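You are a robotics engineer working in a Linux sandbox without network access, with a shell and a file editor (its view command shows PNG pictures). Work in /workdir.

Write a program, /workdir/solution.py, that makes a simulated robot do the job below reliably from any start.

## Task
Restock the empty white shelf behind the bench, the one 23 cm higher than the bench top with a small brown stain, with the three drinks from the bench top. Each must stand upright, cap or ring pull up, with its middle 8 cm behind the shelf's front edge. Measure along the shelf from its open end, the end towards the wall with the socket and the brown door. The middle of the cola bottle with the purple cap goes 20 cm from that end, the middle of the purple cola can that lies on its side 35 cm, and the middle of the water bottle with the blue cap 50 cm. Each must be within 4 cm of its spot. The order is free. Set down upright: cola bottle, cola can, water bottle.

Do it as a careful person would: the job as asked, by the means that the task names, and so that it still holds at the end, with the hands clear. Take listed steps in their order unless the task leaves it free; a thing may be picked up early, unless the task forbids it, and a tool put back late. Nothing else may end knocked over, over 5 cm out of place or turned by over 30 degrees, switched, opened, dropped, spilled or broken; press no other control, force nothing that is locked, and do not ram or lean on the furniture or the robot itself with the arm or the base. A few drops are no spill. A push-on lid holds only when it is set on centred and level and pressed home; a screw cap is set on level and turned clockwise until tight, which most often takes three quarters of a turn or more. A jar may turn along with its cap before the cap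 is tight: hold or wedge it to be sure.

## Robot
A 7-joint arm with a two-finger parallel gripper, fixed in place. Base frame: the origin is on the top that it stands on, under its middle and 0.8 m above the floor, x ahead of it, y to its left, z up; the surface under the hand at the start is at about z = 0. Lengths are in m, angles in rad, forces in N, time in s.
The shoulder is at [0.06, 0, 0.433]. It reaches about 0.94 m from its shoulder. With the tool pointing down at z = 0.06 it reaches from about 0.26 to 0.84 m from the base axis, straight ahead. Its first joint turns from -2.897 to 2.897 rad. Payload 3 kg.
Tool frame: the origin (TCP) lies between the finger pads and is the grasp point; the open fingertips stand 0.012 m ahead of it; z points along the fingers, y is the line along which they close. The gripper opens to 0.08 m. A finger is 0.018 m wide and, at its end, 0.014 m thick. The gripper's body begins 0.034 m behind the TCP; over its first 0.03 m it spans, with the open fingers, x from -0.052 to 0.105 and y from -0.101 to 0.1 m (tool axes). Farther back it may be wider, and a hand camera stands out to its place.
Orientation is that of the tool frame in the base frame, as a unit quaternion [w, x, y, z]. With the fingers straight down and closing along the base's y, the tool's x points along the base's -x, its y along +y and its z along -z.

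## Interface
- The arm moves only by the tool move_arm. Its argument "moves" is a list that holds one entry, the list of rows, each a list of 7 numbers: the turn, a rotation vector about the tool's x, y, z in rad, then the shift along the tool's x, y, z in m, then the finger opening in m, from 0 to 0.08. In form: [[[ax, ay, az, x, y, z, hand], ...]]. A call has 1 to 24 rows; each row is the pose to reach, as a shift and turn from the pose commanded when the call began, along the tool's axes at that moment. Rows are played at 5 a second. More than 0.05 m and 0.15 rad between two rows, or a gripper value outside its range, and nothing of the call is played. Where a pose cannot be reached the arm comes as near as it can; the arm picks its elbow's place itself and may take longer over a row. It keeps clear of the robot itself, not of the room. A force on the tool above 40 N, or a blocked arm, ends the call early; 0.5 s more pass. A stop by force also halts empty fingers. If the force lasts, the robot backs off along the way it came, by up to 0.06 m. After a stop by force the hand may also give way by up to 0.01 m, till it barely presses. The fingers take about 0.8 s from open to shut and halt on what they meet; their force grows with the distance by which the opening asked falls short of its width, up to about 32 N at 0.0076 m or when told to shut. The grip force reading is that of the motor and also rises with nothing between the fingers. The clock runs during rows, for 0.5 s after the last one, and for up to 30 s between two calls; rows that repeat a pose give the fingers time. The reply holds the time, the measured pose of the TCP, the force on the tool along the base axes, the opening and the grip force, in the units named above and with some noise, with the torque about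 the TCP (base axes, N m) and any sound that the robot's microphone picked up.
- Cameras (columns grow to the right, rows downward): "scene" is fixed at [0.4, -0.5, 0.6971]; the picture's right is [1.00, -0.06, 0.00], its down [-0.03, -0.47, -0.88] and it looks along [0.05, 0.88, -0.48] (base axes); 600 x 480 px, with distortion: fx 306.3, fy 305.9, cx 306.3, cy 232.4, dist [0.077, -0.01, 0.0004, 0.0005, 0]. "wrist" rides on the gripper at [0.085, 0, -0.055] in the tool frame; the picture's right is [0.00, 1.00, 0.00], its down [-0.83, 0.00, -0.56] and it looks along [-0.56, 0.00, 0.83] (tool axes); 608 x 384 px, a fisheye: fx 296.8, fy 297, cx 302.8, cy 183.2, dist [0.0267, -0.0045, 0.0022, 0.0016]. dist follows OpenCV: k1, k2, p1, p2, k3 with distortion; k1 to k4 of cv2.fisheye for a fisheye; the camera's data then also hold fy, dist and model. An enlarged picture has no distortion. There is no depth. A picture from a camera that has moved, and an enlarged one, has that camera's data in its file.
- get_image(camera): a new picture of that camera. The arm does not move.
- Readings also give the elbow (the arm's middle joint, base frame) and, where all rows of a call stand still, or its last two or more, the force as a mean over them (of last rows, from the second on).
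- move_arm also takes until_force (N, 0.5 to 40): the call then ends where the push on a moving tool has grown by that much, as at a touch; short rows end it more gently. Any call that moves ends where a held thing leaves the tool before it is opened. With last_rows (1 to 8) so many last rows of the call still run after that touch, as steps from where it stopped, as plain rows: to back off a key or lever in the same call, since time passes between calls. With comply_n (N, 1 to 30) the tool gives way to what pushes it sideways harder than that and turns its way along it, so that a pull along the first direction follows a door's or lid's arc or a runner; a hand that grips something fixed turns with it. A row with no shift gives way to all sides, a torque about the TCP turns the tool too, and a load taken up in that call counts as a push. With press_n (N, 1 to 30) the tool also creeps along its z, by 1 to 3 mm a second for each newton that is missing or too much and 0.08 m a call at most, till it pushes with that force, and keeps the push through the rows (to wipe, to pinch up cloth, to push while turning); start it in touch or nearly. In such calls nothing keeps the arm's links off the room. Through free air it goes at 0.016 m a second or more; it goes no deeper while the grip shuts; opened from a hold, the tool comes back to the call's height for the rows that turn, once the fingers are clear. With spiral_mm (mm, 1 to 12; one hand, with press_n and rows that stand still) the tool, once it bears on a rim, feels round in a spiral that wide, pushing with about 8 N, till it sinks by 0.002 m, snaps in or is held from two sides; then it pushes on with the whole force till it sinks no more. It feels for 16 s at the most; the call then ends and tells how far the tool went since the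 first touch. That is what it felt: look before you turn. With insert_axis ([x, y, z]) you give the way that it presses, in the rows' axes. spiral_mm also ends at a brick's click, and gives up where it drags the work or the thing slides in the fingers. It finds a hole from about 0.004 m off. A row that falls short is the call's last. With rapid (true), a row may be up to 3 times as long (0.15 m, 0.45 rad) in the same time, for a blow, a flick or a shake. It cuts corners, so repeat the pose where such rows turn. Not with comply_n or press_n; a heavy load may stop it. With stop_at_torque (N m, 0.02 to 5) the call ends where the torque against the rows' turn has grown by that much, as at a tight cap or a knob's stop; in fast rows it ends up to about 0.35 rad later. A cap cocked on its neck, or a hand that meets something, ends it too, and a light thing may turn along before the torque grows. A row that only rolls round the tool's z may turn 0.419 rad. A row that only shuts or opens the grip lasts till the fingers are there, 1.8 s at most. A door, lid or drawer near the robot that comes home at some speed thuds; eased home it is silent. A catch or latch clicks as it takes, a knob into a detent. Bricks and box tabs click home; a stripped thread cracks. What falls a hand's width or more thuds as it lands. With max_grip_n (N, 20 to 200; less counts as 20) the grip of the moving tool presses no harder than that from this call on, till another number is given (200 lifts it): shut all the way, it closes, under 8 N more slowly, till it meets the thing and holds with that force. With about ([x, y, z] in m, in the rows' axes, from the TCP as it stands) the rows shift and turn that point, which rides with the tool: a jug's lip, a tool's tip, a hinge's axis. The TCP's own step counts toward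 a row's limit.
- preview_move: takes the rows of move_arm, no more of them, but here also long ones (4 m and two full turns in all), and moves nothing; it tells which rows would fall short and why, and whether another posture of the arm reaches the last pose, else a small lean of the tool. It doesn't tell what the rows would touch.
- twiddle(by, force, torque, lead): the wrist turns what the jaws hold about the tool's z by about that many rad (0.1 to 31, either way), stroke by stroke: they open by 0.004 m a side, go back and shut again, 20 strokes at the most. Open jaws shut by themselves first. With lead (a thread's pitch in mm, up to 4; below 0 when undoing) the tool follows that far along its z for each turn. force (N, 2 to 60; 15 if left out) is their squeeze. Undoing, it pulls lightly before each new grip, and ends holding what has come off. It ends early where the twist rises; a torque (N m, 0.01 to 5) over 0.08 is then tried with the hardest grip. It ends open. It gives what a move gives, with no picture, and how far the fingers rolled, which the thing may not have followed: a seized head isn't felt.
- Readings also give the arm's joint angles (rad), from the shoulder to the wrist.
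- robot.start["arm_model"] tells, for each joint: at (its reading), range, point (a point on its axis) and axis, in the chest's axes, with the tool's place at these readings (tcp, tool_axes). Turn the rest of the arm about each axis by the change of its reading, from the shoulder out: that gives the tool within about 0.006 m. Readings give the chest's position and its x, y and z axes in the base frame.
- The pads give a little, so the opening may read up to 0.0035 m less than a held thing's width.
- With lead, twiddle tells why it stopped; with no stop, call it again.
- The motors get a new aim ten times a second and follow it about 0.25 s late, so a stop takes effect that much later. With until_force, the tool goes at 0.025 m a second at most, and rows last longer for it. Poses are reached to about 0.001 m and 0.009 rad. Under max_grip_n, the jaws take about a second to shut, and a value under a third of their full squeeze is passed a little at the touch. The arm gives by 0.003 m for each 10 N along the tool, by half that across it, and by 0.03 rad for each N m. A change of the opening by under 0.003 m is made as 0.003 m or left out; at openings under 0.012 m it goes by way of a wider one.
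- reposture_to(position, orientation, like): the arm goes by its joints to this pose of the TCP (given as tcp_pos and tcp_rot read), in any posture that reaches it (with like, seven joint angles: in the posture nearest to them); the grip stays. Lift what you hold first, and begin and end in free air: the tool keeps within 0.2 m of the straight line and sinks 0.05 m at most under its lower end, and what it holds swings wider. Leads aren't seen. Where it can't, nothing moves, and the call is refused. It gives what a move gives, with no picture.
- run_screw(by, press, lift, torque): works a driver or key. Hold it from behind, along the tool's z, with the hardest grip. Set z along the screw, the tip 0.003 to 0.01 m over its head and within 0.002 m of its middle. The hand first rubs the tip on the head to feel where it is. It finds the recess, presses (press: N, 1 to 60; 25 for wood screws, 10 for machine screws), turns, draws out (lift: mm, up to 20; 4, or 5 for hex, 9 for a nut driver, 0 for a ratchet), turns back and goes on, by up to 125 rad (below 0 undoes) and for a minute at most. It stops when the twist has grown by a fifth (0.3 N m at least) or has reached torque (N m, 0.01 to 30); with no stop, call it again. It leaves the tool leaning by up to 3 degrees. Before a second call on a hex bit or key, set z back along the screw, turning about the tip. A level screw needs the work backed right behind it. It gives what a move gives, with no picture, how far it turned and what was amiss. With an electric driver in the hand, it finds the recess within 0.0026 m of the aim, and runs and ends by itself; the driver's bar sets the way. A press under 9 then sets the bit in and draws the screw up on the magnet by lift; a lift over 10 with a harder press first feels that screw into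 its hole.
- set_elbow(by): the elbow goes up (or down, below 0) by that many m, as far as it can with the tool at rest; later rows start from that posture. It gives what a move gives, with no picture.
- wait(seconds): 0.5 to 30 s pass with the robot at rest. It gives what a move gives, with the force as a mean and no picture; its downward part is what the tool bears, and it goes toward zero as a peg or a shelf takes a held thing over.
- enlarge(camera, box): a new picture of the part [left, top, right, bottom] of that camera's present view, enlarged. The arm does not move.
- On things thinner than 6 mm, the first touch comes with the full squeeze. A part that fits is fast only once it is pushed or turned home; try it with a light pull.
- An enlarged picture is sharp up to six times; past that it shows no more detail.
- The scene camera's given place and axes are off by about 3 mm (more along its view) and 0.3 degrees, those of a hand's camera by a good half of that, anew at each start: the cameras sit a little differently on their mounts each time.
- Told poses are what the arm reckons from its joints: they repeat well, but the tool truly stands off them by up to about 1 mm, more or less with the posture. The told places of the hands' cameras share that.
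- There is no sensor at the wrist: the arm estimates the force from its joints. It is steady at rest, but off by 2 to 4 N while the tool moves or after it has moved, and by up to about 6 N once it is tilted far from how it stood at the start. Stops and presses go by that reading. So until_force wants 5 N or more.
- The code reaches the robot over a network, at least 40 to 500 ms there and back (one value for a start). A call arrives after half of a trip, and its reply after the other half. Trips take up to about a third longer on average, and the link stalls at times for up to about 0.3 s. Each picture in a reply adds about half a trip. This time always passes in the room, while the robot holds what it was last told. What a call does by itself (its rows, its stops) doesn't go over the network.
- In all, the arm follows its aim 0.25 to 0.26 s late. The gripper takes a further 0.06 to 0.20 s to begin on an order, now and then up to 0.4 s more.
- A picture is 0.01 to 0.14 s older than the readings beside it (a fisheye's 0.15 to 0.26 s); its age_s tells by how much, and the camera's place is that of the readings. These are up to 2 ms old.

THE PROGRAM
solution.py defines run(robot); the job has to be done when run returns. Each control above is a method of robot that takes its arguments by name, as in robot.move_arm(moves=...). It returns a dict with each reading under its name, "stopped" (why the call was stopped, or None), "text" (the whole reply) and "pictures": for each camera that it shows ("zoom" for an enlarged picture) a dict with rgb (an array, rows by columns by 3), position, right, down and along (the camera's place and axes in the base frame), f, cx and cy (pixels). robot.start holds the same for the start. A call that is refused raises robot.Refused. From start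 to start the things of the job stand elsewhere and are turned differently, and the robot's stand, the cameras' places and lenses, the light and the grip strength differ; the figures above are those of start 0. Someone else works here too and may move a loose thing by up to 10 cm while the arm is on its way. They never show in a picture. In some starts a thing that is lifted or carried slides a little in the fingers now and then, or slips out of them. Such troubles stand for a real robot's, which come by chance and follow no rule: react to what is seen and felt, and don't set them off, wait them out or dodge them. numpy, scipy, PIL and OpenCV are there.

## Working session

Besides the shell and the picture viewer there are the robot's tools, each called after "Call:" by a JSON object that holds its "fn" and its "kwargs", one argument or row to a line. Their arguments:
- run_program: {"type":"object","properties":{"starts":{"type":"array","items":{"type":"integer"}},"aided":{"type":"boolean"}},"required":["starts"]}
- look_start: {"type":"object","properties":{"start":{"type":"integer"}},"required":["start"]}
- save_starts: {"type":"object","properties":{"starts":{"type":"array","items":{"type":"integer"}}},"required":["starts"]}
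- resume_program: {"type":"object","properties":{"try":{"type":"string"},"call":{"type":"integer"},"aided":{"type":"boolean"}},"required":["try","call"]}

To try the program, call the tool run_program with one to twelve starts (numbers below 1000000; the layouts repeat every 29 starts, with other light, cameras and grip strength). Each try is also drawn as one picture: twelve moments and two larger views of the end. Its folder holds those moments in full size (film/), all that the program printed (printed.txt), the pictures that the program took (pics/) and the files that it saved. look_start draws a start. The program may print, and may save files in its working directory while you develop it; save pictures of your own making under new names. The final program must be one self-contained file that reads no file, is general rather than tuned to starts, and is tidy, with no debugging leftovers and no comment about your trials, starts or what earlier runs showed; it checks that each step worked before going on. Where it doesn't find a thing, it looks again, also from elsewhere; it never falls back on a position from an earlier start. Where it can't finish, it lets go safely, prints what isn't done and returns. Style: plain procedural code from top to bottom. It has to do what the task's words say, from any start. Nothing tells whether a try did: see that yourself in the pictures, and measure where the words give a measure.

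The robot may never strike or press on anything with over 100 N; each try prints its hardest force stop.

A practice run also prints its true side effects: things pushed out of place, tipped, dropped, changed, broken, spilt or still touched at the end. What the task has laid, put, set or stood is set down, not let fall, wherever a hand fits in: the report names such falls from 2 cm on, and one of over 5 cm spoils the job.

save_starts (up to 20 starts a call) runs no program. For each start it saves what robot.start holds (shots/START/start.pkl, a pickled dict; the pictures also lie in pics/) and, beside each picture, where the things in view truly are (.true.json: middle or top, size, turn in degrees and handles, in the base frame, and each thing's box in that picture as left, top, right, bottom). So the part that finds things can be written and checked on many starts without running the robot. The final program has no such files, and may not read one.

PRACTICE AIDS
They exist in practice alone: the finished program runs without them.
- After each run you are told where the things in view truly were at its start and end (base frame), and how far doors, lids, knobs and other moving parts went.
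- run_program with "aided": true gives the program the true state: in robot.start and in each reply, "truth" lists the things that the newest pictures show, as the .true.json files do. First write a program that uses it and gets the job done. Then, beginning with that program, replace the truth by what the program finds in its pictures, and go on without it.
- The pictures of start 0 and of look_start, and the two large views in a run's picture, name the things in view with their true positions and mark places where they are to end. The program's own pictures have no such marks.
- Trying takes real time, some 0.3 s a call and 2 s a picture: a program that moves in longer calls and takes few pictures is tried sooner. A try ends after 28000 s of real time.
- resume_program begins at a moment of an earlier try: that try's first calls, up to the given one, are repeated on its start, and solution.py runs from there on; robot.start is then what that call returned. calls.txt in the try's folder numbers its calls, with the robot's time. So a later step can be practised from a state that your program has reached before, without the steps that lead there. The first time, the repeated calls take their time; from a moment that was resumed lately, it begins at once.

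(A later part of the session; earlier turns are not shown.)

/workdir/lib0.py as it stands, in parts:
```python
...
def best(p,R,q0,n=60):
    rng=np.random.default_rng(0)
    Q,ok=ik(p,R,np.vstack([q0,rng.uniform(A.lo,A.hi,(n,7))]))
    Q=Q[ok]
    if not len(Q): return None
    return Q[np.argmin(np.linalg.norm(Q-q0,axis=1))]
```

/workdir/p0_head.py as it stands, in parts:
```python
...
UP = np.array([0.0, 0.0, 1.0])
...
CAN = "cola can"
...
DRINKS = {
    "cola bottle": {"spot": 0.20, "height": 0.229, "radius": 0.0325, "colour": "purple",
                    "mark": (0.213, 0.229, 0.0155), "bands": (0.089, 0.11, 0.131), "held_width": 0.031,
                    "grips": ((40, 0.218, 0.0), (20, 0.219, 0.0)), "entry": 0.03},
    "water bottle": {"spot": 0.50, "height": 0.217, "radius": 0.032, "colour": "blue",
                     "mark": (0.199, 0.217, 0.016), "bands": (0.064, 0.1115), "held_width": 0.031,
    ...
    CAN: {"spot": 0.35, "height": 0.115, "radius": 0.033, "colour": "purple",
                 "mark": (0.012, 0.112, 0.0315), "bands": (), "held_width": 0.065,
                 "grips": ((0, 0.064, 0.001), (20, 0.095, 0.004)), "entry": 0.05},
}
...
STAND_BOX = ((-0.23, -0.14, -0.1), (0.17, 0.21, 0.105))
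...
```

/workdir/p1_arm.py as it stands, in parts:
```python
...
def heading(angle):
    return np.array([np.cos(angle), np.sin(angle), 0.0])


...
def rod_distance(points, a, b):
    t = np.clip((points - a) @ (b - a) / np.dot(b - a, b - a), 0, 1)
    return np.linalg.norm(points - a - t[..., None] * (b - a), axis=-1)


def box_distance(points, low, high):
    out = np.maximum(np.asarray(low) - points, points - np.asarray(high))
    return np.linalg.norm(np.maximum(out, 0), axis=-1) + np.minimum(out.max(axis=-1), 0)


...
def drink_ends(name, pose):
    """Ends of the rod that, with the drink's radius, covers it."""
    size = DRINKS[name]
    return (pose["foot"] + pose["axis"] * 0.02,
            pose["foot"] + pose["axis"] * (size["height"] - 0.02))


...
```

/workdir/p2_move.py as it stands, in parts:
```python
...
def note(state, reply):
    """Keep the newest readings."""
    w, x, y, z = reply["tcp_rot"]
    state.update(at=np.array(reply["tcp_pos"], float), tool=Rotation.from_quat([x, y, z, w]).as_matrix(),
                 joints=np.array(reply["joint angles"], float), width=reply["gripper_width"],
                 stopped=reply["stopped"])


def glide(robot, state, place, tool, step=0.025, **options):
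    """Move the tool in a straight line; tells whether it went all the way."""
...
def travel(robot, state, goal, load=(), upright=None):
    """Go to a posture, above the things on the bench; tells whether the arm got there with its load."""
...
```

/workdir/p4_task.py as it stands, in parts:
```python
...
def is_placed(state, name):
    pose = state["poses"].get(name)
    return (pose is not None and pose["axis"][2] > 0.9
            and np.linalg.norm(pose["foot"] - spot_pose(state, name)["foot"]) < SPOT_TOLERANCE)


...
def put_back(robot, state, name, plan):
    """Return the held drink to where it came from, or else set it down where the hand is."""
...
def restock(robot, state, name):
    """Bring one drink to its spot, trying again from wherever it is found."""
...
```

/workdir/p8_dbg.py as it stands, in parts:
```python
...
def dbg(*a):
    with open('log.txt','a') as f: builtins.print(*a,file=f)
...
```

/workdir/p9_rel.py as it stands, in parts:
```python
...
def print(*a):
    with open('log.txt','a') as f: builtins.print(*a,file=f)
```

```bash
cd /workdir && cat p3_see.py; cat p8_dbg.py p9_fault.py mkd.sh
```

```text
# ---------------------------------------------------------------- pictures

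def ramp(value, low, high):
    return np.clip((value - low) / (high - low), 0, 1)


def with_colours(picture):
    """The picture with maps of how purple, blue and yellow each pixel is."""
    rgb = cv2.GaussianBlur(picture["rgb"].astype(np.float32), (0, 0), 0.8)
    grey = (rgb.min(axis=2) > 0.65 * rgb.max(axis=2)) & (rgb.min(axis=2) > 30)
    if grey.sum() > 500:
        cast = np.median(rgb[grey], axis=0)
        rgb *= cast.mean() / cast
    red, green, blue = rgb.transpose(2, 0, 1)
    excess = blue - np.minimum(red, green)
    strong = ramp(excess / (blue + 8), 0.18, 0.42)
    hue = (red - green) / np.maximum(excess, 5)
    return dict(picture, purple=strong * ramp(hue, -0.06, 0.04), blue=strong * ramp(-hue, 0.2, 0.3),
                yellow=ramp((np.minimum(red, green) - blue) / (red + 8), 0.15, 0.6))


def camera_axes(picture):
    return np.stack([picture["right"], picture["down"], picture["along"]], axis=1)


def lens_scale(picture, angle):
    """Distance from the picture's centre, in focal lengths, of what lies at this angle off the axis."""
    if picture.get("model") == "fisheye":
        return angle * np.polyval([*picture["dist"][::-1], 1], angle ** 2)
    return np.tan(np.minimum(angle, 1.5))


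def to_pixels(picture, points):
    local = (np.asarray(points) - picture["position"]) @ camera_axes(picture)
    off = np.linalg.norm(local[..., :2], axis=-1, keepdims=True) + 1e-9
    flat = local[..., :2] / off * lens_scale(picture, np.arctan2(off, local[..., 2:]))
    return flat * [picture["f"], picture.get("fy", picture["f"])] + [picture["cx"], picture["cy"]]


def to_rays(picture, pixels):
    flat = (np.asarray(pixels, float) - [picture["cx"], picture["cy"]]) / [picture["f"], picture.get("fy", picture["f"])]
    off = np.linalg.norm(flat, axis=-1, keepdims=True) + 1e-9
    table = np.linspace(0, 1.5, 600)
    angle = np.interp(off, lens_scale(picture, table), table)
    return np.concatenate([flat / off * np.sin(angle), np.cos(angle)], axis=-1) @ camera_axes(picture).T


def in_sight(picture, pixels):
    """Which pixels lie in the picture and are not covered by the open hand."""
    rows, columns = picture["rgb"].shape[:2]
    u, v = pixels[..., 0], pixels[..., 1]
    inside = (u >= 0) & (u <= columns - 1) & (v >= 0) & (v <= rows - 1)
    if picture.get("model") != "fisheye":
        return inside
    side, low = np.abs(u - picture["cx"]) / picture["f"], (v - picture["cy"]) / picture["f"]
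    fingers = (side > 0.33) & (low > 0.23) & (side < 0.35 + low)
    return inside & ~fingers & (low < 0.62 - 0.13 * side ** 2) & (np.hypot(side, low) < 1.08)


def colour_at(picture, colour, points):
    """A colour map's values at points of the room; NaN where they can't be seen."""
    pixels = to_pixels(picture, points)
    grid = pixels.reshape(-1, pixels.shape[-2], 2).astype(np.float32)
    values = cv2.remap(picture[colour], grid, None, cv2.INTER_LINEAR).reshape(pixels.shape[:-1])
    return np.where(in_sight(picture, pixels), values, np.nan)


def mean_seen(values, axis, unseen=0.0):
    count = np.sum(~np.isnan(values), axis=axis)
    return np.where(count > 0, np.nansum(values, axis=axis) / np.maximum(count, 1), unseen)


# ---------------------------------------------------------------- finding the shelf

def shelf_at(yaw, depth, along):
    """The shelf's own axes and its front corner at the open end, at bench height."""
    axes = np.stack([heading(yaw), heading(yaw + np.pi / 2), UP], axis=1)
    return {"corner": axes @ [depth, along, 0], "axes": axes}


def on_shelf(shelf, depth, along, height):
    return shelf["corner"] + np.stack(np.broadcast_arrays(depth, along, height), axis=-1) @ shelf["axes"].T


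def with_tags(picture):
    """The picture with a map of its small yellow patches, such as price tags."""
    _, labels, stats, _ = cv2.connectedComponentsWithStats((picture["yellow"] > 0.25).astype(np.uint8))
    return dict(picture, tag=picture["yellow"] * (stats[labels, cv2.CC_STAT_AREA] < 250))


def find_shelf(pictures):
    """Find the white board that ends against the yellow wall and has yellow price tags on its rail."""
    pictures = [with_tags(picture) for picture in pictures]
    depths, alongs = np.arange(0.3, 1.3, 0.01), np.arange(-1.1, 1.3, 0.01)
    a, b = np.arange(6, len(depths) - 35)[:, None], np.arange(10, len(alongs) - 75)

    def summed_plan(colour, yaw, height):
        points = on_shelf(shelf_at(yaw, 0, 0), depths[:, None], alongs, height)
        return cv2.integral(mean_seen(np.array([colour_at(picture, colour, points) for picture in pictures]), 0))

    def patch(total, near, far, first, last):
        box = total[a + far, b + last] - total[a + near, b + last] - total[a + far, b + first] + total[a + near, b + first]
        return box / ((far - near) * (last - first))

    best, found = 0.08, None
    for yaw in np.radians(np.arange(-100, 101, 2)):
        tag, wall = summed_plan("tag", yaw, TAG_HEIGHT), summed_plan("yellow", yaw, SHELF_TOP)
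        rail = patch(tag, -1, 2, 8, 46) - patch(tag, -6, -2, 8, 46) - patch(tag, 3, 7, 8, 46)
        end = patch(wall, 2, 28, -4, 0) - patch(wall, 2, 28, 1, 5) - 3 * patch(wall, 3, 30, 5, 70)
        score = np.sqrt(np.maximum(rail, 0)) * np.maximum(end, 0)
        i, j = np.unravel_index(np.argmax(score), score.shape)
        if score[i, j] > best:
            best, found = score[i, j], (yaw, depths[a[i, 0]], alongs[b[j]])
    return None if found is None else sharpen_shelf(pictures, found)


def sharpen_shelf(pictures, guess):
    """Fit the front edge to the price tags and the open end to the wall behind it."""
    shelf = shelf_at(*guess)
    across = np.arange(-0.035, 0.0351, 0.001)
    rail = on_shelf(shelf, across, np.arange(0.05, 0.5, 0.003)[:, None], TAG_HEIGHT)
    edge = on_shelf(shelf, np.arange(0.03, 0.33, 0.01)[:, None], across, SHELF_TOP)
    tags, ends = [], []
    for picture in pictures:
        tags.extend(rail[colour_at(picture, "tag", rail) > 0.3])
        yellow = colour_at(picture, "yellow", edge)
        clean = (yellow[:, :6].min(axis=1) > 0.7) & (yellow[:, -6:].max(axis=1) < 0.2)
        ends.extend(edge[clean, np.argmax(yellow[clean] < 0.5, axis=1)])
    if len(tags) < 100 or len(ends) < 10:
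        return None

    def misfit(p):
        return np.concatenate([(tags @ heading(p[0]) - p[1]) / np.sqrt(len(tags)),
                               (ends @ heading(p[0] + np.pi / 2) - p[2]) / np.sqrt(len(ends))])

    return shelf_at(*least_squares(misfit, guess).x)


# ---------------------------------------------------------------- finding the drinks

def is_lying(pose):
    return abs(pose["axis"][2]) < 0.5


def middle_of(name, pose):
    return pose["foot"] + pose["axis"] * DRINKS[name]["height"] / 2


def mark_of(name, pose):
    return pose["foot"] + pose["axis"] * sum(DRINKS[name]["mark"][:2]) / 2


def mark_depth(picture, rays, name, centre, axis):
    """How far inside the outline of a drink's coloured part each ray passes (below 0: outside)."""
    first, last, radius = DRINKS[name]["mark"]
    cos = rays @ axis
    sideways = unit(np.cross(rays, axis))
    offset = picture["position"] - centre
    miss, lengthwise = np.abs(sideways @ offset), np.cross(sideways, rays) @ offset
    bulge = np.sqrt(np.maximum(radius ** 2 - miss ** 2, 0)) * cos
    half = (last - first) / 2 * np.sqrt(np.maximum(1 - cos ** 2, 0))
    if DRINKS[name]["bands"]:
        beyond = np.maximum(np.abs(lengthwise) - half, 0) / np.maximum(np.abs(cos), 0.15)
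        return radius - np.hypot(miss, beyond)
    return np.minimum(radius - miss, half - np.abs(lengthwise - bulge))


def surface_points(picture, foot, axis, heights, radii, spread):
    """Points round a drink at the given heights, on the side that faces the camera."""
    towards = picture["position"] - foot
    facing = unit(towards - axis * (towards @ axis))
    angles = np.linspace(-spread, spread, 15)[:, None]
    ring = np.cos(angles) * facing + np.sin(angles) * np.cross(axis, facing)
    return foot + np.multiply.outer(heights, axis)[..., None, :] + np.multiply.outer(radii, ring)


def label_direction(pictures, name, cap):
    """Which way a lying bottle points, from where its label lies, and how plain the label is."""
    drink = DRINKS[name]
    heights = np.array(drink["bands"]) - sum(drink["mark"][:2]) / 2
    radii = np.full(len(heights), drink["radius"])
    yaws = np.radians(np.arange(0, 360, 3))
    views = [colour_at(picture, drink["colour"],
                       np.array([surface_points(picture, cap, heading(yaw), heights, radii, 1.2) for yaw in yaws]))
             for picture in pictures]
    support = mean_seen(np.array(views), 0).mean(axis=(1, 2))
    weights = np.maximum(support - 0.6 * support.max(), 0) * (np.cos(yaws - yaws[np.argmax(support)]) > 0.85)
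    return np.angle(np.sum(weights * np.exp(1j * yaws))), support.max()


def patch_round(picture, name, centre):
    """Rays round a drink's coloured part, their colour with the can's print filled in, and which are seen."""
    drink = DRINKS[name]
    steps = np.arange(-28, 29) * drink["mark"][2] / 8 * picture["f"] / np.linalg.norm(centre - picture["position"])
    pixels = to_pixels(picture, centre) + np.stack(np.meshgrid(steps, steps), axis=-1)
    colour = cv2.remap(picture[drink["colour"]], pixels.astype(np.float32), None, cv2.INTER_LINEAR)
    if not drink["bands"]:
        colour = cv2.morphologyEx(colour, cv2.MORPH_CLOSE, cv2.getStructuringElement(cv2.MORPH_ELLIPSE, (9, 9)))
    return to_rays(picture, pixels).reshape(-1, 3), ramp(colour, 0.1, 0.7).ravel(), in_sight(picture, pixels).ravel()


def fit_drink(pictures, name, centre, lying):
    """Fit a drink's coloured part, at the height of centre, to the pictures; gives (score, pose)."""
    first, last, radius = DRINKS[name]["mark"]
    bottle = bool(DRINKS[name]["bands"])
    pictures = [picture for picture in pictures if in_sight(picture, to_pixels(picture, centre))]
    if not pictures:
        return 0.0, None
    rays, colours, seen = map(np.array, zip(*[patch_round(picture, name, centre) for picture in pictures]))

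    def depths(x, y, yaw):
        return np.array([mark_depth(picture, fan, name, np.array([x, y, centre[2]]), heading(yaw) if lying else UP)
                         for picture, fan in zip(pictures, rays)]) / radius

    def misfit(p):
        return (ramp(depths(*p), -0.15, 0.15) - colours)[seen]

    guess = min(([*centre[:2], yaw] for yaw in np.radians(np.arange(0, 180, 20))), key=lambda p: np.sum(misfit(p) ** 2))
    x, y, yaw = least_squares(misfit, guess, x_scale=[0.01, 0.01, 0.2], max_nfev=25, ftol=1e-4).x
    centre, label = np.array([x, y, centre[2]]), 1.0
    if lying and bottle:
        yaw, label = label_direction(pictures, name, centre)
    scores = []
    for depth, colour, shown in zip(depths(x, y, yaw), colours, seen):
        core, halo = depth > 0.2, (depth < -0.2) & (depth > -0.7) & shown
        if np.sum(core & shown) > max(20, 0.6 * core.sum()):
            scores.append(colour[core & shown].mean() ** 2 - (1.5 if lying else 0.8) * colour[halo].mean())
    axis = heading(yaw) if lying else UP
    scores = sorted(scores)[len(scores) // 3:]
    score = sum(scores) / (len(scores) + 0.15) * min(1, 0.4 + 4 * label)
    return score, {"foot": centre - axis * (first + last) / 2, "axis": axis}


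def find_drink(pictures, shelf, name, near=None):
    """The pose of a drink, standing or lying, on the bench or on the shelf; None if it isn't seen.

    With near, only a drink that rests the same way close to that pose counts."""
    drink = DRINKS[name]
    first, last, radius = drink["mark"]
    best, found = 0.5, None
    for support, front, back in ((0.0, -0.75, 0.0), (SHELF_TOP, -0.04, 0.38)):
        for lying in (False, True):
            height = support + (drink["radius"] if lying else (first + last) / 2)
            points = on_shelf(shelf, np.arange(front, back + 0.03, radius / 4)[:, None],
                              np.arange(0, 1.15, radius / 4), height)
            plan = mean_seen(np.array([colour_at(picture, drink["colour"], points) for picture in pictures]), 0)
            blobs = cv2.GaussianBlur(plan, (0, 0), 2.8) - cv2.GaussianBlur(plan, (0, 0), 7)
            if near is not None:
                offsets = points - mark_of(name, near)
                blobs *= (np.linalg.norm(offsets, axis=-1) < 0.13) & (np.abs(offsets[..., 2]) < 0.01)
            for _ in range(3):
                _, strength, _, (column, row) = cv2.minMaxLoc(blobs)
                if strength < 0.1:
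                    break
                cv2.circle(blobs, (column, row), 7, 0, -1)
                score, pose = fit_drink(pictures, name, points[row, column], lying)
                if score > 0.3:
                    score, pose = fit_drink(pictures, name, mark_of(name, pose), lying)
                if score > best:
                    best, found = score, pose
    return found


def turned_over(pose):
    first, last, _ = DRINKS[CAN]["mark"]
    return {"foot": pose["foot"] + pose["axis"] * (first + last), "axis": -pose["axis"]}


def print_misfit(picture, pose):
    """How far the picture is from the can's outline and print, were it to have this pose."""
    centre = mark_of(CAN, pose)
    distance = np.linalg.norm(centre - picture["position"])
    steps = np.arange(-100, 101) * 0.0008 * picture["f"] / distance
    pixels = to_pixels(picture, centre) + np.stack(np.meshgrid(steps, steps), axis=-1)
    purple = cv2.remap(picture["purple"], pixels.astype(np.float32), None, cv2.INTER_LINEAR)
    eye, rays = picture["position"] - pose["foot"], to_rays(picture, pixels[8:-8, 8:-8])
    rise, closing = rays @ pose["axis"], rays @ eye
    hit = np.zeros(rise.shape)
    for far in np.arange(distance + 0.07, distance - 0.07, -0.001):
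        height = eye @ pose["axis"] + far * rise
        radius = np.interp(height, *np.transpose(CAN_OUTLINE), left=0, right=0)
        hit = np.where(eye @ eye + 2 * far * closing + far ** 2 - height ** 2 < radius ** 2, height, hit)
    expected = np.zeros(hit.shape, np.float32)
    for first, last, share in CAN_PRINT:
        expected[(hit > first) & (hit < last)] = share
    return cv2.matchTemplate(purple, cv2.GaussianBlur(expected, (0, 0), 1), cv2.TM_SQDIFF).min()


def right_way_round(pictures, pose):
    """The can's pose with its axis towards the ring pull, told by the shoulder and print at that end."""
    pictures = [picture for picture in pictures if in_sight(picture, to_pixels(picture, mark_of(CAN, pose)))]
    return min(pose, turned_over(pose), key=lambda way: sum(print_misfit(picture, way) for picture in pictures))


import pickle,builtins,time,traceback
def dbg(*a):
    with open('log.txt','a') as f: builtins.print(*a,file=f)
def fmt(p): return None if p is None else f"{np.round(p['foot'],3)} {np.round(p['axis'],2)}"
class Proxy:
    def __init__(s,r): s.r=r;s.start=r.start;s.Refused=r.Refused;s.n=0;s.k=0
    def __getattr__(s,name):
        def f(**kw):
            s.k+=1
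            try: r=getattr(s.r,name)(**kw)
            except s.Refused as e: dbg(s.k,name,'REFUSED',e);raise
            x=''
            if 'like' in kw: x=f"dev {np.abs(np.array(r['joint angles'])-kw['like']).max():.2f}"
            if 'joint angles' in r and 'joints' in ST and name in('reposture_to','move_arm'):
                c=clearances(ST,np.linspace(ST['joints'],r['joint angles'],20),-0.1,(),CUR[1]);k=np.unravel_index(c.argmin(),c.shape)
                low=(lambda cr:(cr[0][...,2]-cr[1]).min())(body_balls(ST['arm'],np.linspace(ST['joints'],r['joint angles'],20),()))
                x+=f" clear {c.min():.3f} ball {k[1]} at {k[0]} low {low:.2f} q {np.round(r['joint angles'],2).tolist()}"
            if r.get('pictures'):
                s.n+=1;tag=CUR[0] if name!='enlarge' else 'zoom';x=f's{s.n:02d}_{tag}'
                pickle.dump({'pic':list(r['pictures'].values())[0],'truth':r.get('truth'),'at':ST['at'],'tool':ST['tool'],'job':CUR[1],'poses':dict(ST['poses']),'shelf':ST['shelf']},open(x+'.pkl','wb'))
            dbg(s.k,name,r.get('time_s'),r.get('tcp_pos'),'w',r.get('gripper_width'),'F',r.get('ft_force'),('STOP '+r['stopped']) if r.get('stopped') else '',r.get('sound',''),x)
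            return r
        return f
CUR=['survey',None];ST={}
def wrap(fn,pre=None,post=None):
    g=globals()[fn]
    def h(*a,**k):
        if pre: pre(*a,**k)
        t=time.process_time();r=g(*a,**k)
        if post: post(r,time.process_time()-t,*a,**k)
        return r
    globals()[fn]=h
def _st(state,reply):
    global ST;ST=state
wrap('note',_st)
def _tag(t,n=None): CUR[0]=t;CUR[1]=n
wrap('survey',lambda r,s,w:(_tag('survey'),dbg('== survey',list(w))),lambda _,t,r,s,w:dbg('== found',{n:fmt(p) for n,p in s['poses'].items()}))
wrap('look_again',lambda r,s,n,**k:_tag('look',n),lambda ok,t,r,s,n,**k:dbg('== look',n,ok,{n:fmt(p) for n,p in s['poses'].items()}))
wrap('find_shelf',None,lambda r,t,p:dbg('== shelf',None if r is None else (np.round(r['corner'],4),np.round(np.degrees(np.arctan2(r['axes'][1,0],r['axes'][0,0])),2))))
wrap('plan_move',None,lambda p,t,s,n:dbg('== plan',n,p and (p['grip'],round(np.degrees(p['pick'])),round(np.degrees(p['put'])),np.round(p['hover'],2),np.round(p['front'],2)),f'{t:.1f}s'))
wrap('plan_path',None,lambda p,t,*a:(p is None or t>1) and dbg('== path',None if p is None else len(p),f'{t:.1f}s'))
wrap('print_misfit',None,lambda m,t,p,pose:p.get('model')!='fisheye' and dbg('== print',round(m,2)))
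wrap('restock',lambda r,s,n:(_tag('look',n),dbg('==== restock',n)))
_run=run
wrap('fit_drink',None,lambda r,t,p,n,c,l:len(p)>1 and r[0]>0.35 and dbg('-- fit',n,round(float(r[0]),2),fmt(r[1])))
def run(robot):
    open('log.txt','w').close()
    try: _run(Proxy(robot))
    except Exception: dbg(traceback.format_exc());raise

# fault injection for practice: drop a drink in transit or falsify its known place
FAULT={'n':0}
_go=go_to_posture
def go_to_posture(robot,state,joints):
    ok=_go(robot,state,joints)
    if ok and state['hand']==0 and CUR[1]==FAULT['who'] and FAULT['n']==0 and FAULT['when']=='carry':
        FAULT['n']=1;dbg('!! drop',np.round(state['at'],3))
        robot.move_arm(moves=[[[0,0,0,0,0,0,0.08]]*3]);note(state,robot.move_arm(moves=[[[0,0,0,0,0,0,0.0]]*3]));return False
    return ok
_deliver=deliver
def deliver(robot,state,name,plan):
    if name==FAULT['who'] and FAULT['n']==0 and FAULT['when']=='lift':
        FAULT['n']=1;dbg('!! drop',np.round(state['at'],3))
        glide(robot,state,state['at']-FAULT['down']*UP,state['tool']@Rotation.from_rotvec([0,FAULT['tilt'],0]).as_matrix())
        robot.move_arm(moves=[[[0,0,0,0,0,0,0.08]]*3]);note(state,robot.move_arm(moves=[[[0,0,0,0,0,0,0.0]]*3]))
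    _deliver(robot,state,name,plan)
_run2=run
def run(robot):
    rng=np.random.default_rng(int(robot.start['pictures']['wrist']['rgb'].sum()))
    FAULT.update(who=list(DRINKS)[rng.integers(3)],when=['carry','lift'][rng.integers(2)],down=rng.uniform(0,0.18),tilt=rng.uniform(-0.3,0.3))
    print('FAULT',FAULT['who'],FAULT['when'])
    _run2(robot)
cd /workdir; cat p0_head.py p1_arm.py p2_move.py p3_see.py p4_task.py p8_dbg.py "$@" > solution.py; python3 -c "import solution"
```

```bash
cd /workdir && python3 - <<'E'
s=open('p4_task.py').read()
old=s[s.index("    for _ in range(3):\n        reach = {name"):]
new='''    for _ in range(3):
        reach = {name: np.linalg.norm(pose["foot"][:2]) for name, pose in state["poses"].items()}
        for name in sorted(DRINKS, key=lambda name: (name == CAN, reach.get(name, 1))):
            restock(robot, state, name)
        survey(robot, state, DRINKS)
        left = [name for name in DRINKS if not is_placed(state, name)]
        if not any(name in state["poses"] for name in left):
            break
    for name in left:
        print(f"Not done: the {name} " + ("doesn't stand on its spot." if name in state["poses"] else "wasn't found."))
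    if not left:
        print("Done: the three drinks stand on their spots.")
'''
open('p4_task.py','w').write(s.replace(old,new))
s=open('p0_head.py').read()
s=s.replace('''                 "mark": (0.012, 0.112, 0.0315), "bands": (), "held_width": 0.065,
                 "grips"''','''          "mark": (0.012, 0.112, 0.0315), "bands": (), "held_width": 0.065,
          "grips"''')
open('p0_head.py','w').write(s)
E
cat > p9b.py <<'E'

# practice: falsified places, a first placement off its spot, a forced put back
RNG=[None];DONE=set();PICK={}
_survey=survey
def survey(robot,state,wanted):
    _survey(robot,state,wanted)
    if 'moved' not in DONE:
        DONE.add('moved');n=PICK['moved']
        if n in state['poses']:
            p=state['poses'][n];d=heading(RNG[0].uniform(0,6.28))*RNG[0].uniform(0.06,0.1)
            state['poses'][n]={'foot':p['foot']+d,'axis':p['axis']};dbg('!! moved',n,np.round(d,3))
_deliver=deliver
def deliver(robot,state,name,plan):
    if name==PICK['back'] and 'back' not in DONE:
        DONE.add('back');dbg('!! put back',name)
        travel(robot,state,plan['front'],plan['load'],plan['upright']);put_back(robot,state,name,plan);return
    if name==PICK['off'] and 'off' not in DONE:
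        DONE.add('off');d=RNG[0].choice([-0.045,0.045]);dbg('!! off',name,d)
        DRINKS[name]['spot']+=d;_deliver(robot,state,name,plan);DRINKS[name]['spot']-=d;return
    _deliver(robot,state,name,plan)
_run2=run
def run(robot):
    RNG[0]=np.random.default_rng(int(robot.start['pictures']['wrist']['rgb'].sum()))
    for k in('moved','back','off'): PICK[k]=list(DRINKS)[RNG[0].integers(3)]
    print('FAULT',PICK)
    _run2(robot)
E
sh mkd.sh p9b.py; cat t11.py
```

```text
import sys,glob,re
for d in sorted(glob.glob(f'runs/{sys.argv[1]}_start*'),key=lambda d:int(d.split('start')[1])):
    L=open(d+'/log.txt').read().split('\n')
    c=lambda k:sum(k in l for l in L)
    odd=[l[:150] for l in L if ('STOP' in l and 'changed by as much' not in l) or 'REFUSED' in l or 'False' in l or (l.startswith('==') and 'None' in l) or 'Trace' in l]
    dev=max(float(x) for l in L for x in re.findall(r'dev (\S+)',l))
    pr=[float(l.split()[-1]) for l in L if l.startswith('== print')]
    print(d[5:],'surveys',c('== survey'),'plans',c('== plan'),'touch',c('changed by as much'),'pics',c('_survey'),'dev',dev,'print',[round(pr[i+1]/pr[i],2) for i in range(0,len(pr),2)],*odd,sep=' ')
```

Call:
{"fn": "run_program", "kwargs": {
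  "starts": [310,311,312,313,314,315],
  "aided": true
}}

```text
start 310: the program ran to its end; ended at 265 s after 144 calls; force stops 0; side effects: none; picture: runs/014_start310/film.png
truly, at the start (base frame, m): cola bottle middle [0.292, 0.158, 0.113], turned -177.0 degrees; bench rack drinks shelf top [0.812, 0.33, 0.23], turned 0.0 degrees; cola can middle [0.355, 0.557, 0.033], turned 0.0 degrees; water bottle middle [0.291, 0.436, 0.107], turned -67.0 degrees; lid middle [0.291, 0.436, 0.21], turned -67.0 degrees; bottle cap middle [0.292, 0.158, 0.221], turned -177.0 degrees
truly, at the end (base frame, m): cola bottle middle [0.697, -0.068, 0.343], turned -117.0 degrees; bench rack drinks shelf top [0.812, 0.33, 0.23], turned 0.0 degrees; cola can middle [0.71, 0.078, 0.288], turned -92.0 degrees; water bottle middle [0.7, 0.232, 0.337], turned -103.0 degrees; lid middle [0.7, 0.232, 0.44], turned -103.0 degrees; bottle cap middle [0.697, -0.068, 0.451], turned -117.0 degrees; ring pull middle [0.709, 0.079, 0.344], turned to -0.0 degrees (shut 0.0, open 100.0)
truly, parts that move: spray bottle trigger turns from 0 (shut) to 20 (open) degrees: -0 at the start, -0 to -0 on the way, -0 at the end; kitchen scale tare button slides from 0 (shut) to 2 (open) mm: -0 at the start, -0 to -0 on the way, -0 at the end; ink pad lid turns from 0 (shut) to 180 (open) degrees: 180 at the start, 180 to 180 on the way, 180 at the end; ring pull turns from 0 (shut) to 100 (open) degrees: -0 at the start, -0 to -0 on the way, -0 at the end
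FAULT {'moved': 'water bottle', 'back': 'water bottle', 'off': 'cola bottle'}
Done: the three drinks stand on their spots.

start 311: the program ran to its end; ended at 186 s after 124 calls; force stops 0; side effects: none; picture: runs/014_start311/film.png
truly, at the start (base frame, m): cola bottle middle [0.238, 0.34, 0.113], turned -139.0 degrees; bench rack drinks shelf top [0.812, 0.38, 0.23], turned 0.0 degrees; cola can middle [0.355, 0.607, 0.033], turned 0.0 degrees; water bottle middle [0.455, 0.417, 0.107], turned -108.0 degrees; bottle cap middle [0.238, 0.34, 0.221], turned -139.0 degrees; lid middle [0.455, 0.417, 0.21], turned -109.0 degrees
truly, at the end (base frame, m): cola bottle middle [0.696, -0.024, 0.343], turned -139.0 degrees; bench rack drinks shelf top [0.812, 0.38, 0.23], turned 0.0 degrees; cola can middle [0.697, 0.127, 0.288], turned -91.0 degrees; water bottle middle [0.694, 0.278, 0.337], turned -128.0 degrees; bottle cap middle [0.696, -0.024, 0.451], turned -139.0 degrees; lid middle [0.694, 0.278, 0.44], turned -128.0 degrees; ring pull middle [0.696, 0.127, 0.344], turned to -0.0 degrees (shut 0.0, open 100.0)
truly, parts that move: spray bottle trigger turns from 0 (shut) to 20 (open) degrees: -0 at the start, -0 to -0 on the way, -0 at the end; kitchen scale tare button slides from 0 (shut) to 2 (open) mm: -0 at the start, -0 to -0 on the way, -0 at the end; ring pull turns from 0 (shut) to 100 (open) degrees: -0 at the start, -0 to -0 on the way, -0 at the end
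FAULT {'moved': 'cola bottle', 'back': 'water bottle', 'off': 'cola bottle'}
Done: the three drinks stand on their spots.

start 312: the program ran to its end; ended at 191 s after 123 calls; force stops 0; side effects: none; picture: runs/014_start312/film.png
truly, at the start (base frame, m): cola bottle middle [0.399, 0.332, 0.113], turned -56.0 degrees; bench rack drinks shelf top [0.812, 0.28, 0.23], turned 0.0 degrees; cola can middle [0.355, 0.507, 0.033], turned 0.0 degrees; water bottle middle [0.493, 0.205, 0.107], turned -130.0 degrees; bottle cap middle [0.399, 0.332, 0.221], turned -56.0 degrees
truly, at the end (base frame, m): cola bottle middle [0.698, -0.122, 0.343], turned -98.0 degrees; bench rack drinks shelf top [0.812, 0.28, 0.23], turned 0.0 degrees; cola can middle [0.699, 0.028, 0.288], turned -97.0 degrees; water bottle middle [0.7, 0.18, 0.337], turned -131.0 degrees; bottle cap middle [0.698, -0.122, 0.451], turned -98.0 degrees; spray bottle trigger middle [0.535, -0.253, 0.225], turned to -0.0 degrees (shut 0.0, open 20.0)
truly, parts that move: spray bottle trigger turns from 0 (shut) to 20 (open) degrees: -0 at the start, -0 to -0 on the way, -0 at the end; kitchen scale tare button slides from 0 (shut) to 2 (open) mm: -0 at the start, -0 to -0 on the way, -0 at the end; ring pull turns from 0 (shut) to 100 (open) degrees: -0 at the start, -0 to -0 on the way, -0 at the end
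FAULT {'moved': 'cola can', 'back': 'cola bottle', 'off': 'cola bottle'}
Done: the three drinks stand on their spots.

start 313: the program ran to its end; ended at 211 s after 127 calls; force stops 0; side effects: none; picture: runs/014_start313/film.png
truly, at the start (base frame, m): cola bottle middle [0.469, 0.256, 0.113], turned 115.0 degrees; bench rack drinks shelf top [0.812, 0.33, 0.23], turned 0.0 degrees; cola can middle [0.355, 0.557, 0.033], turned 0.0 degrees; water bottle middle [0.31, 0.32, 0.107], turned 145.0 degrees; bottle cap middle [0.469, 0.256, 0.221], turned 115.0 degrees; spray bottle trigger middle [0.535, -0.203, 0.225], turned to -0.0 degrees (shut 0.0, open 20.0); lid middle [0.31, 0.32, 0.21], turned 145.0 degrees
truly, at the end (base frame, m): cola bottle middle [0.697, -0.074, 0.343], turned 89.0 degrees; bench rack drinks shelf top [0.812, 0.33, 0.23], turned 0.0 degrees; cola can middle [0.698, 0.076, 0.288], turned -73.0 degrees; water bottle middle [0.699, 0.225, 0.337], turned 155.0 degrees; lid middle [0.699, 0.225, 0.44], turned 155.0 degrees; bottle cap middle [0.697, -0.074, 0.451], turned 89.0 degrees; ring pull middle [0.697, 0.076, 0.344], turned to -0.0 degrees (shut 0.0, open 100.0)
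truly, parts that move: spray bottle trigger turns from 0 (shut) to 20 (open) degrees: -0 at the start, -0 to -0 on the way, -0 at the end; kitchen scale tare button slides from 0 (shut) to 2 (open) mm: -0 at the start, -0 to -0 on the way, -0 at the end; ring pull turns from 0 (shut) to 100 (open) degrees: -0 at the start, -0 to -0 on the way, -0 at the end; ink pad lid turns from 0 (shut) to 180 (open) degrees: 180 at the start, 180 to 180 on the way, 180 at the end
FAULT {'moved': 'cola bottle', 'back': 'cola bottle', 'off': 'cola can'}
Done: the three drinks stand on their spots.

start 314: the program ran to its end; ended at 247 s after 125 calls; force stops 0; side effects: none; picture: runs/014_start314/film.png
truly, at the start (base frame, m): cola bottle middle [0.385, -0.091, 0.113], turned 172.0 degrees; bench rack drinks shelf top [0.808, -0.341, 0.23], turned -45.0 degrees; cola can middle [0.645, 0.143, 0.033], turned -45.0 degrees; water bottle middle [0.618, -0.044, 0.107], turned -2.0 degrees; bottle cap middle [0.385, -0.091, 0.221], turned 172.0 degrees
truly, at the end (base frame, m): cola bottle middle [0.445, -0.544, 0.343], turned -147.0 degrees; bench rack drinks shelf top [0.808, -0.341, 0.23], turned -45.0 degrees; cola can middle [0.549, -0.438, 0.288], turned -136.0 degrees; water bottle middle [0.654, -0.328, 0.337], turned -21.0 degrees; bottle cap middle [0.445, -0.544, 0.451], turned -147.0 degrees; lid middle [0.654, -0.328, 0.44], turned -21.0 degrees; ring pull middle [0.548, -0.437, 0.344], turned to -0.0 degrees (shut 0.0, open 100.0)
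truly, parts that move: kitchen scale tare button slides from 0 (shut) to 2 (open) mm: -0 at the start, -0 to -0 on the way, -0 at the end; spray bottle trigger turns from 0 (shut) to 20 (open) degrees: -0 at the start, -0 to -0 on the way, -0 at the end; ring pull turns from 0 (shut) to 100 (open) degrees: -0 at the start, -0 to -0 on the way, -0 at the end
FAULT {'moved': 'cola bottle', 'back': 'water bottle', 'off': 'cola bottle'}
Done: the three drinks stand on their spots.

start 315: the program ran to its end; ended at 198 s after 128 calls; force stops 0; side effects: none; picture: runs/014_start315/film.png
truly, at the start (base frame, m): cola bottle middle [0.257, 0.472, 0.113], turned -69.0 degrees; bench rack drinks shelf top [0.812, 0.33, 0.23], turned 0.0 degrees; cola can middle [0.355, 0.557, 0.033], turned 0.0 degrees; water bottle middle [0.287, 0.31, 0.107], turned -60.0 degrees; lid middle [0.287, 0.31, 0.21], turned -61.0 degrees; spray bottle trigger middle [0.535, -0.203, 0.225], turned to -0.0 degrees (shut 0.0, open 20.0)
truly, at the end (base frame, m): cola bottle middle [0.693, -0.068, 0.343], turned -110.0 degrees; bench rack drinks shelf top [0.812, 0.33, 0.23], turned 0.0 degrees; cola can middle [0.698, 0.08, 0.288], turned -91.0 degrees; water bottle middle [0.694, 0.231, 0.337], turned -51.0 degrees; lid middle [0.694, 0.231, 0.44], turned -51.0 degrees; bottle cap middle [0.693, -0.068, 0.451], turned -110.0 degrees; ring pull middle [0.697, 0.08, 0.344], turned to -0.0 degrees (shut 0.0, open 100.0)
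truly, parts that move: spray bottle trigger turns from 0 (shut) to 20 (open) degrees: -0 at the start, -0 to -0 on the way, -0 at the end; kitchen scale tare button slides from 0 (shut) to 2 (open) mm: -0 at the start, -0 to -0 on the way, -0 at the end; ring pull turns from 0 (shut) to 100 (open) degrees: -0 at the start, -0 to -0 on the way, -0 at the end
FAULT {'moved': 'cola can', 'back': 'water bottle', 'off': 'cola bottle'}
Done: the three drinks stand on their spots.
```

```bash
cd /workdir && python3 t11.py 014; for d in runs/014_start31*; do echo $d; grep -E '^!!|^== plan|^====' $d/log.txt | cut -c1-70; done
```

```text
014_start310 surveys 3 plans 6 touch 6 pics 21 dev 0.21 print [1.73, 1.37] == look water bottle False {'cola can': '[0.356 0.502 0.033] [0.03 1.   0.  ]', 'cola bottle': '[ 0.697 -0.069  0.23 ] [0. 0. 1.]'}
014_start311 surveys 2 plans 6 touch 5 pics 14 dev 0.14 print [1.63, 1.33]
014_start312 surveys 2 plans 6 touch 5 pics 14 dev 0.23 print [1.68, 1.4]
014_start313 surveys 2 plans 6 touch 5 pics 14 dev 0.25 print [1.68, 1.37, 1.34, 1.31]
014_start314 surveys 2 plans 6 touch 5 pics 14 dev 0.06 print [1.71, 1.4]
014_start315 surveys 2 plans 6 touch 6 pics 14 dev 0.27 print [1.63, 1.33]
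runs/014_start310
!! moved water bottle [ 0.032 -0.087  0.   ]
==== restock cola bottle
== plan cola bottle ((40, 0.218, 0.0), 290, -15, array([ 0.91, -0.13, 
!! off cola bottle -0.045
== plan cola bottle ((40, 0.218, 0.0), 350, -5, array([ 0.66, -0.57, -
==== restock water bottle
== plan water bottle ((40, 0.207, 0.0), 350, -10, array([ 0.73, -0.11,
== plan water bottle ((40, 0.207, 0.0), 30, -5, array([ 1.01, -0.12,  
!! put back water bottle
== plan water bottle ((40, 0.207, 0.0), 30, -5, array([ 1.01, -0.12,  
==== restock cola can
== plan cola can ((0, 0.064, 0.001), 0, -10, array([ 0.23,  0.67,  0.9
runs/014_start311
!! moved cola bottle [-0.088 -0.011  0.   ]
==== restock cola bottle
== plan cola bottle ((40, 0.218, 0.0), 310, -15, array([ 1.53,  0.13, 
== plan cola bottle ((40, 0.218, 0.0), 350, -15, array([ 1.39, -0.15, 
!! off cola bottle -0.045
== plan cola bottle ((40, 0.218, 0.0), 350, -5, array([ 0.13, -0.41, -
==== restock water bottle
== plan water bottle ((40, 0.207, 0.0), 20, 0, array([ 0.83,  0.05,  0
!! put back water bottle
== plan water bottle ((40, 0.207, 0.0), 20, 0, array([ 0.85,  0.08,  0
==== restock cola can
== plan cola can ((0, 0.064, 0.001), 0, -10, array([ 0.37,  0.78,  0.9
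runs/014_start312
!! moved cola can [-0.007 -0.099  0.   ]
==== restock cola bottle
== plan cola bottle ((40, 0.218, 0.0), 20, -15, array([ 0.72, -0.19,  
== plan cola bottle ((40, 0.218, 0.0), 20, -15, array([ 0.72, -0.18,  
!! put back cola bottle
== plan cola bottle ((40, 0.218, 0.0), 20, -15, array([ 0.72, -0.18,  
!! off cola bottle 0.045
== plan cola bottle ((40, 0.218, 0.0), 350, -15, array([ 0.72, -0.59, 
==== restock water bottle
== plan water bottle ((40, 0.207, 0.0), 0, 0, array([ 0.73, -0.17, -0.
==== restock cola can
== plan cola can ((0, 0.064, 0.001), 0, -15, array([ 0.13,  0.51,  0.9
runs/014_start313
!! moved cola bottle [-0.073 -0.03   0.   ]
==== restock water bottle
== plan water bottle ((40, 0.207, 0.0), 340, -10, array([ 0.92, -0.11,
==== restock cola bottle
== plan cola bottle ((40, 0.218, 0.0), 330, -15, array([ 0.72, -0.18, 
== plan cola bottle ((40, 0.218, 0.0), 10, -15, array([ 0.91, -0.17, -
!! put back cola bottle
== plan cola bottle ((40, 0.218, 0.0), 10, -15, array([ 0.92, -0.17, -
==== restock cola can
== plan cola can ((0, 0.064, 0.001), 0, -10, array([ 0.23,  0.68,  0.9
!! off cola can -0.045
== plan cola can ((0, 0.064, 0.001), 330, -10, array([ 0.54,  0.23, -0
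runs/014_start314
!! moved cola bottle [ 0.037 -0.082  0.   ]
==== restock cola bottle
== plan cola bottle ((40, 0.218, 0.0), 260, -60, array([-0.25, -0.09, 
== plan cola bottle ((40, 0.218, 0.0), 260, -60, array([ 0.21, -0.16, 
!! off cola bottle 0.045
== plan cola bottle ((40, 0.218, 0.0), 300, -60, array([-0.7 , -0.34, 
==== restock water bottle
== plan water bottle ((40, 0.207, 0.0), 330, -50, array([ 0.24,  0.03,
!! put back water bottle
== plan water bottle ((40, 0.207, 0.0), 330, -50, array([ 0.24,  0.04,
==== restock cola can
== plan cola can ((0, 0.064, 0.001), 0, -55, array([ 2.33, -0.74, -1.9
runs/014_start315
!! moved cola can [ 0.045 -0.084  0.   ]
==== restock water bottle
== plan water bottle ((40, 0.207, 0.0), 340, -10, array([ 0.97, -0.15,
== plan water bottle ((40, 0.207, 0.0), 340, -10, array([ 0.95, -0.15,
!! put back water bottle
== plan water bottle ((40, 0.207, 0.0), 340, -10, array([ 0.96, -0.15,
==== restock cola bottle
== plan cola bottle ((40, 0.218, 0.0), 30, -10, array([ 0.57, -0.08,  
!! off cola bottle 0.045
== plan cola bottle ((40, 0.218, 0.0), 350, -10, array([-0.18, -0.43, 
==== restock cola can
== plan cola can ((0, 0.064, 0.001), 0, -10, array([ 0.21,  0.67,  1. 
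```

View /workdir/runs/014_start310/film.png

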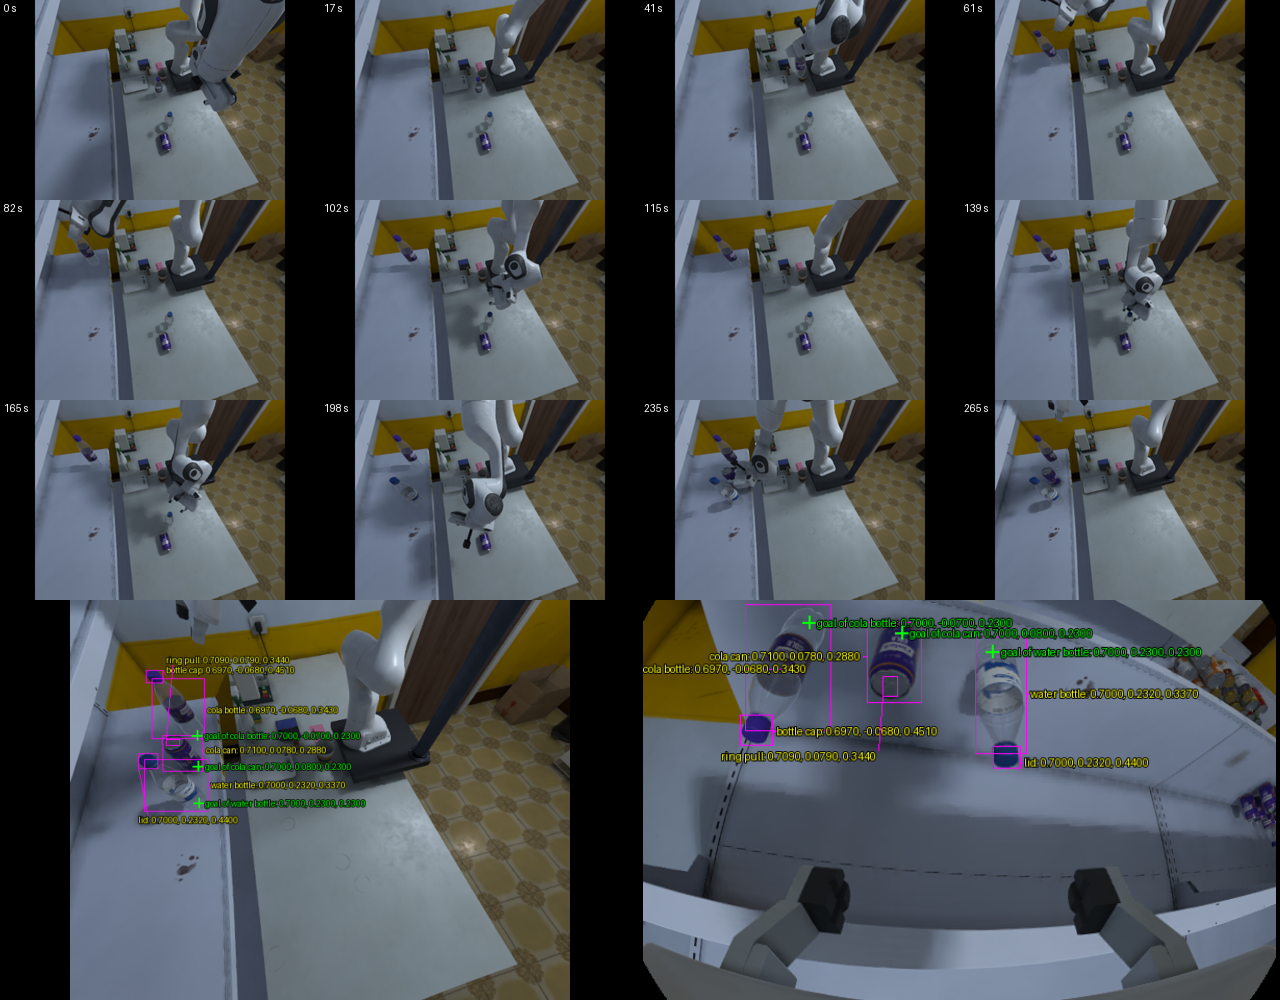

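```bash
cd /workdir && sed -n '/restock cola can/,/== survey/p' runs/014_start310/log.txt | cut -c1-150 | tail -22
cat > p9c.py <<'E'

# practice: a bottle let go tilted just above the bench; the can stood on the bench either way up or rolled
RNG=[None];DONE=set();PICK={}
_deliver=deliver
def deliver(robot,state,name,plan):
    if name==PICK['tip'] and 'tip' not in DONE:
        DONE.add('tip');tool,route=plan['way_back']
        inw=state['shelf']['axes'][:,0];al=state['shelf']['axes'][:,1]
        foot=plan['source']['foot'];best=None
        for a in RNG[0].permutation(np.radians(np.arange(60,301,15))):
            d=np.cos(a)*inw+np.sin(a)*al;pts=foot+np.linspace(0,0.3,7)[:,None]*d
            gap=min([rod_distance(pts,*drink_ends(n,p)).min()-0.04 for n,p in state['poses'].items()]+[box_distance(pts,*STAND_BOX).min()])
            loc=(pts-state['shelf']['corner'])@state['shelf']['axes']
            gap=min(gap,loc[:,1].min()-0.33,0.95-loc[:,1].max(),loc[:,0].min()+0.62,0.08)
            if best is None or gap>best[0]: best=(gap,d)
        d=best[1];R=Rotation.from_rotvec(np.cross(UP,d)*0.42).as_matrix()
        dbg('!! tip',name,np.round(d,2),round(best[0],3))
        glide(robot,state,route['raised'],tool)
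        glide(robot,state,foot+R@(route['grip']-foot)+0.018*UP,R@tool,0.01)
        robot.move_arm(moves=[[[0,0,0,0,0,0,0.08]]*3+[[0,0,0,0,0,-0.04,0.08]]*2]);note(state,robot.move_arm(moves=[[[0,0,0,0,0,0,0.0]]*3]))
    _deliver(robot,state,name,plan)
_run2=run
def run(robot):
    RNG[0]=np.random.default_rng(int(robot.start['pictures']['wrist']['rgb'].sum()))
    PICK['tip']=list(DRINKS)[RNG[0].integers(2)]
    print('FAULT',PICK)
    _run2(robot)
E
sh mkd.sh p9c.py
```

```text
== look cola can True {'cola bottle': '[ 0.694 -0.067  0.23 ] [0. 0. 1.]', 'cola can': '[0.354 0.502 0.033] [0.02 1.   0.  ]', 'water bottle': '[0.7  
111 move_arm 206.0 [0.3547, 0.5664, 0.1034] w 0.0798 F [-0.6, -0.5, 0.5]    clear 0.159 ball 22 at 0 low 0.09 q [0.44, 0.99, 0.71, 1.75, -0.91, 0.77, 
112 move_arm 209.9 [0.3553, 0.5663, 0.0345] w 0.0798 F [-0.4, -0.9, 2.3]    clear 0.120 ball 26 at 19 low 0.02 q [0.5, 1.13, 0.62, 1.66, -0.97, 0.7, -
113 move_arm 211.8 [0.3556, 0.566, 0.0341] w 0.0653 F [0.9, -1.2, 1.0]    clear 0.119 ball 26 at 19 low 0.02 q [0.5, 1.13, 0.62, 1.66, -0.97, 0.69, -3
114 move_arm 213.3 [0.3498, 0.5656, 0.054] w 0.0653 F [-0.1, -0.5, -3.3]    clear 0.119 ball 26 at 0 low 0.02 q [0.48, 1.08, 0.64, 1.7, -0.96, 0.7, -3
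115 move_arm 216.2 [0.3346, 0.5672, 0.2943] w 0.0651 F [0.0, -0.9, -5.2]    clear 0.139 ball 24 at 0 low 0.04 q [0.25, 0.66, 0.99, 1.86, -0.66, 1.0, -
116 reposture_to 218.4 [0.4583, 0.4789, 0.3262] w 0.0651 F [-1.3, -2.2, -2.9]   dev 0.01 clear 0.166 ball 26 at 19 low 0.27 q [0.36, 0.4, 0.71, 1.98, 
117 reposture_to 220.7 [0.5409, 0.3471, 0.3417] w 0.065 F [-1.3, 0.6, -3.7]   dev 0.01 clear 0.099 ball 24 at 19 low 0.28 q [0.46, 0.25, 0.42, 2.2, -1
118 reposture_to 223.0 [0.5622, 0.1794, 0.3391] w 0.065 F [-0.4, 2.0, -2.5]   dev 0.04 clear 0.079 ball 24 at 17 low 0.28 q [0.54, 0.1, 0.06, 2.56, -2
119 reposture_to 224.8 [0.542, 0.1089, 0.3439] w 0.065 F [-0.3, 0.4, -1.7]   dev 0.21 clear 0.071 ball 6 at 19 low 0.28 q [0.45, -0.02, -0.02, 2.76, -
120 move_arm 227.2 [0.7001, 0.0792, 0.3445] w 0.065 F [-3.5, 0.7, -5.2]    clear 0.019 ball 18 at 19 low 0.29 q [0.33, 0.29, -0.11, 2.29, -2.67, 1.05,
121 move_arm 231.8 [0.6993, 0.08, 0.3113] w 0.065 F [-0.5, -2.0, -3.9] STOP stopped in row 19: the force on the tool changed by as much as was asked; 
122 move_arm 233.3 [0.6995, 0.0801, 0.3111] w 0.065 F [-1.3, -1.7, -4.0] STOP stopped in row 3: the force on the tool changed by as much as was asked;
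123 move_arm 235.0 [0.6996, 0.0801, 0.3112] w 0.08 F [-3.3, -0.3, -2.5]    clear 0.018 ball 18 at 0 low 0.26 q [0.33, 0.37, -0.1, 2.28, -2.68, 1.11, -
124 move_arm 236.5 [0.6554, 0.0882, 0.311] w 0.08 F [1.1, -0.9, 1.5]    clear 0.018 ball 18 at 0 low 0.26 q [0.36, 0.29, -0.09, 2.42, -2.64, 1.19, -0.
125 move_arm 238.6 [0.5418, 0.1082, 0.3442] w 0.08 F [0.4, -1.1, -0.1]    clear 0.029 ball 17 at 0 low 0.26 q [0.44, -0.03, -0.01, 2.76, -2.5, 1.23, -
126 get_image None None w None F None   s30_look
127 enlarge None None w None F None   s31_zoom
== print 1353.69
== print 1857.05
== look cola can True {'cola bottle': '[ 0.694 -0.067  0.23 ] [0. 0. 1.]', 'water bottle': '[0.7   0.231 0.23 ] [0. 0. 1.]', 'cola can': '[0.716 0.076
== survey ['cola bottle', 'water bottle', 'cola can']
```

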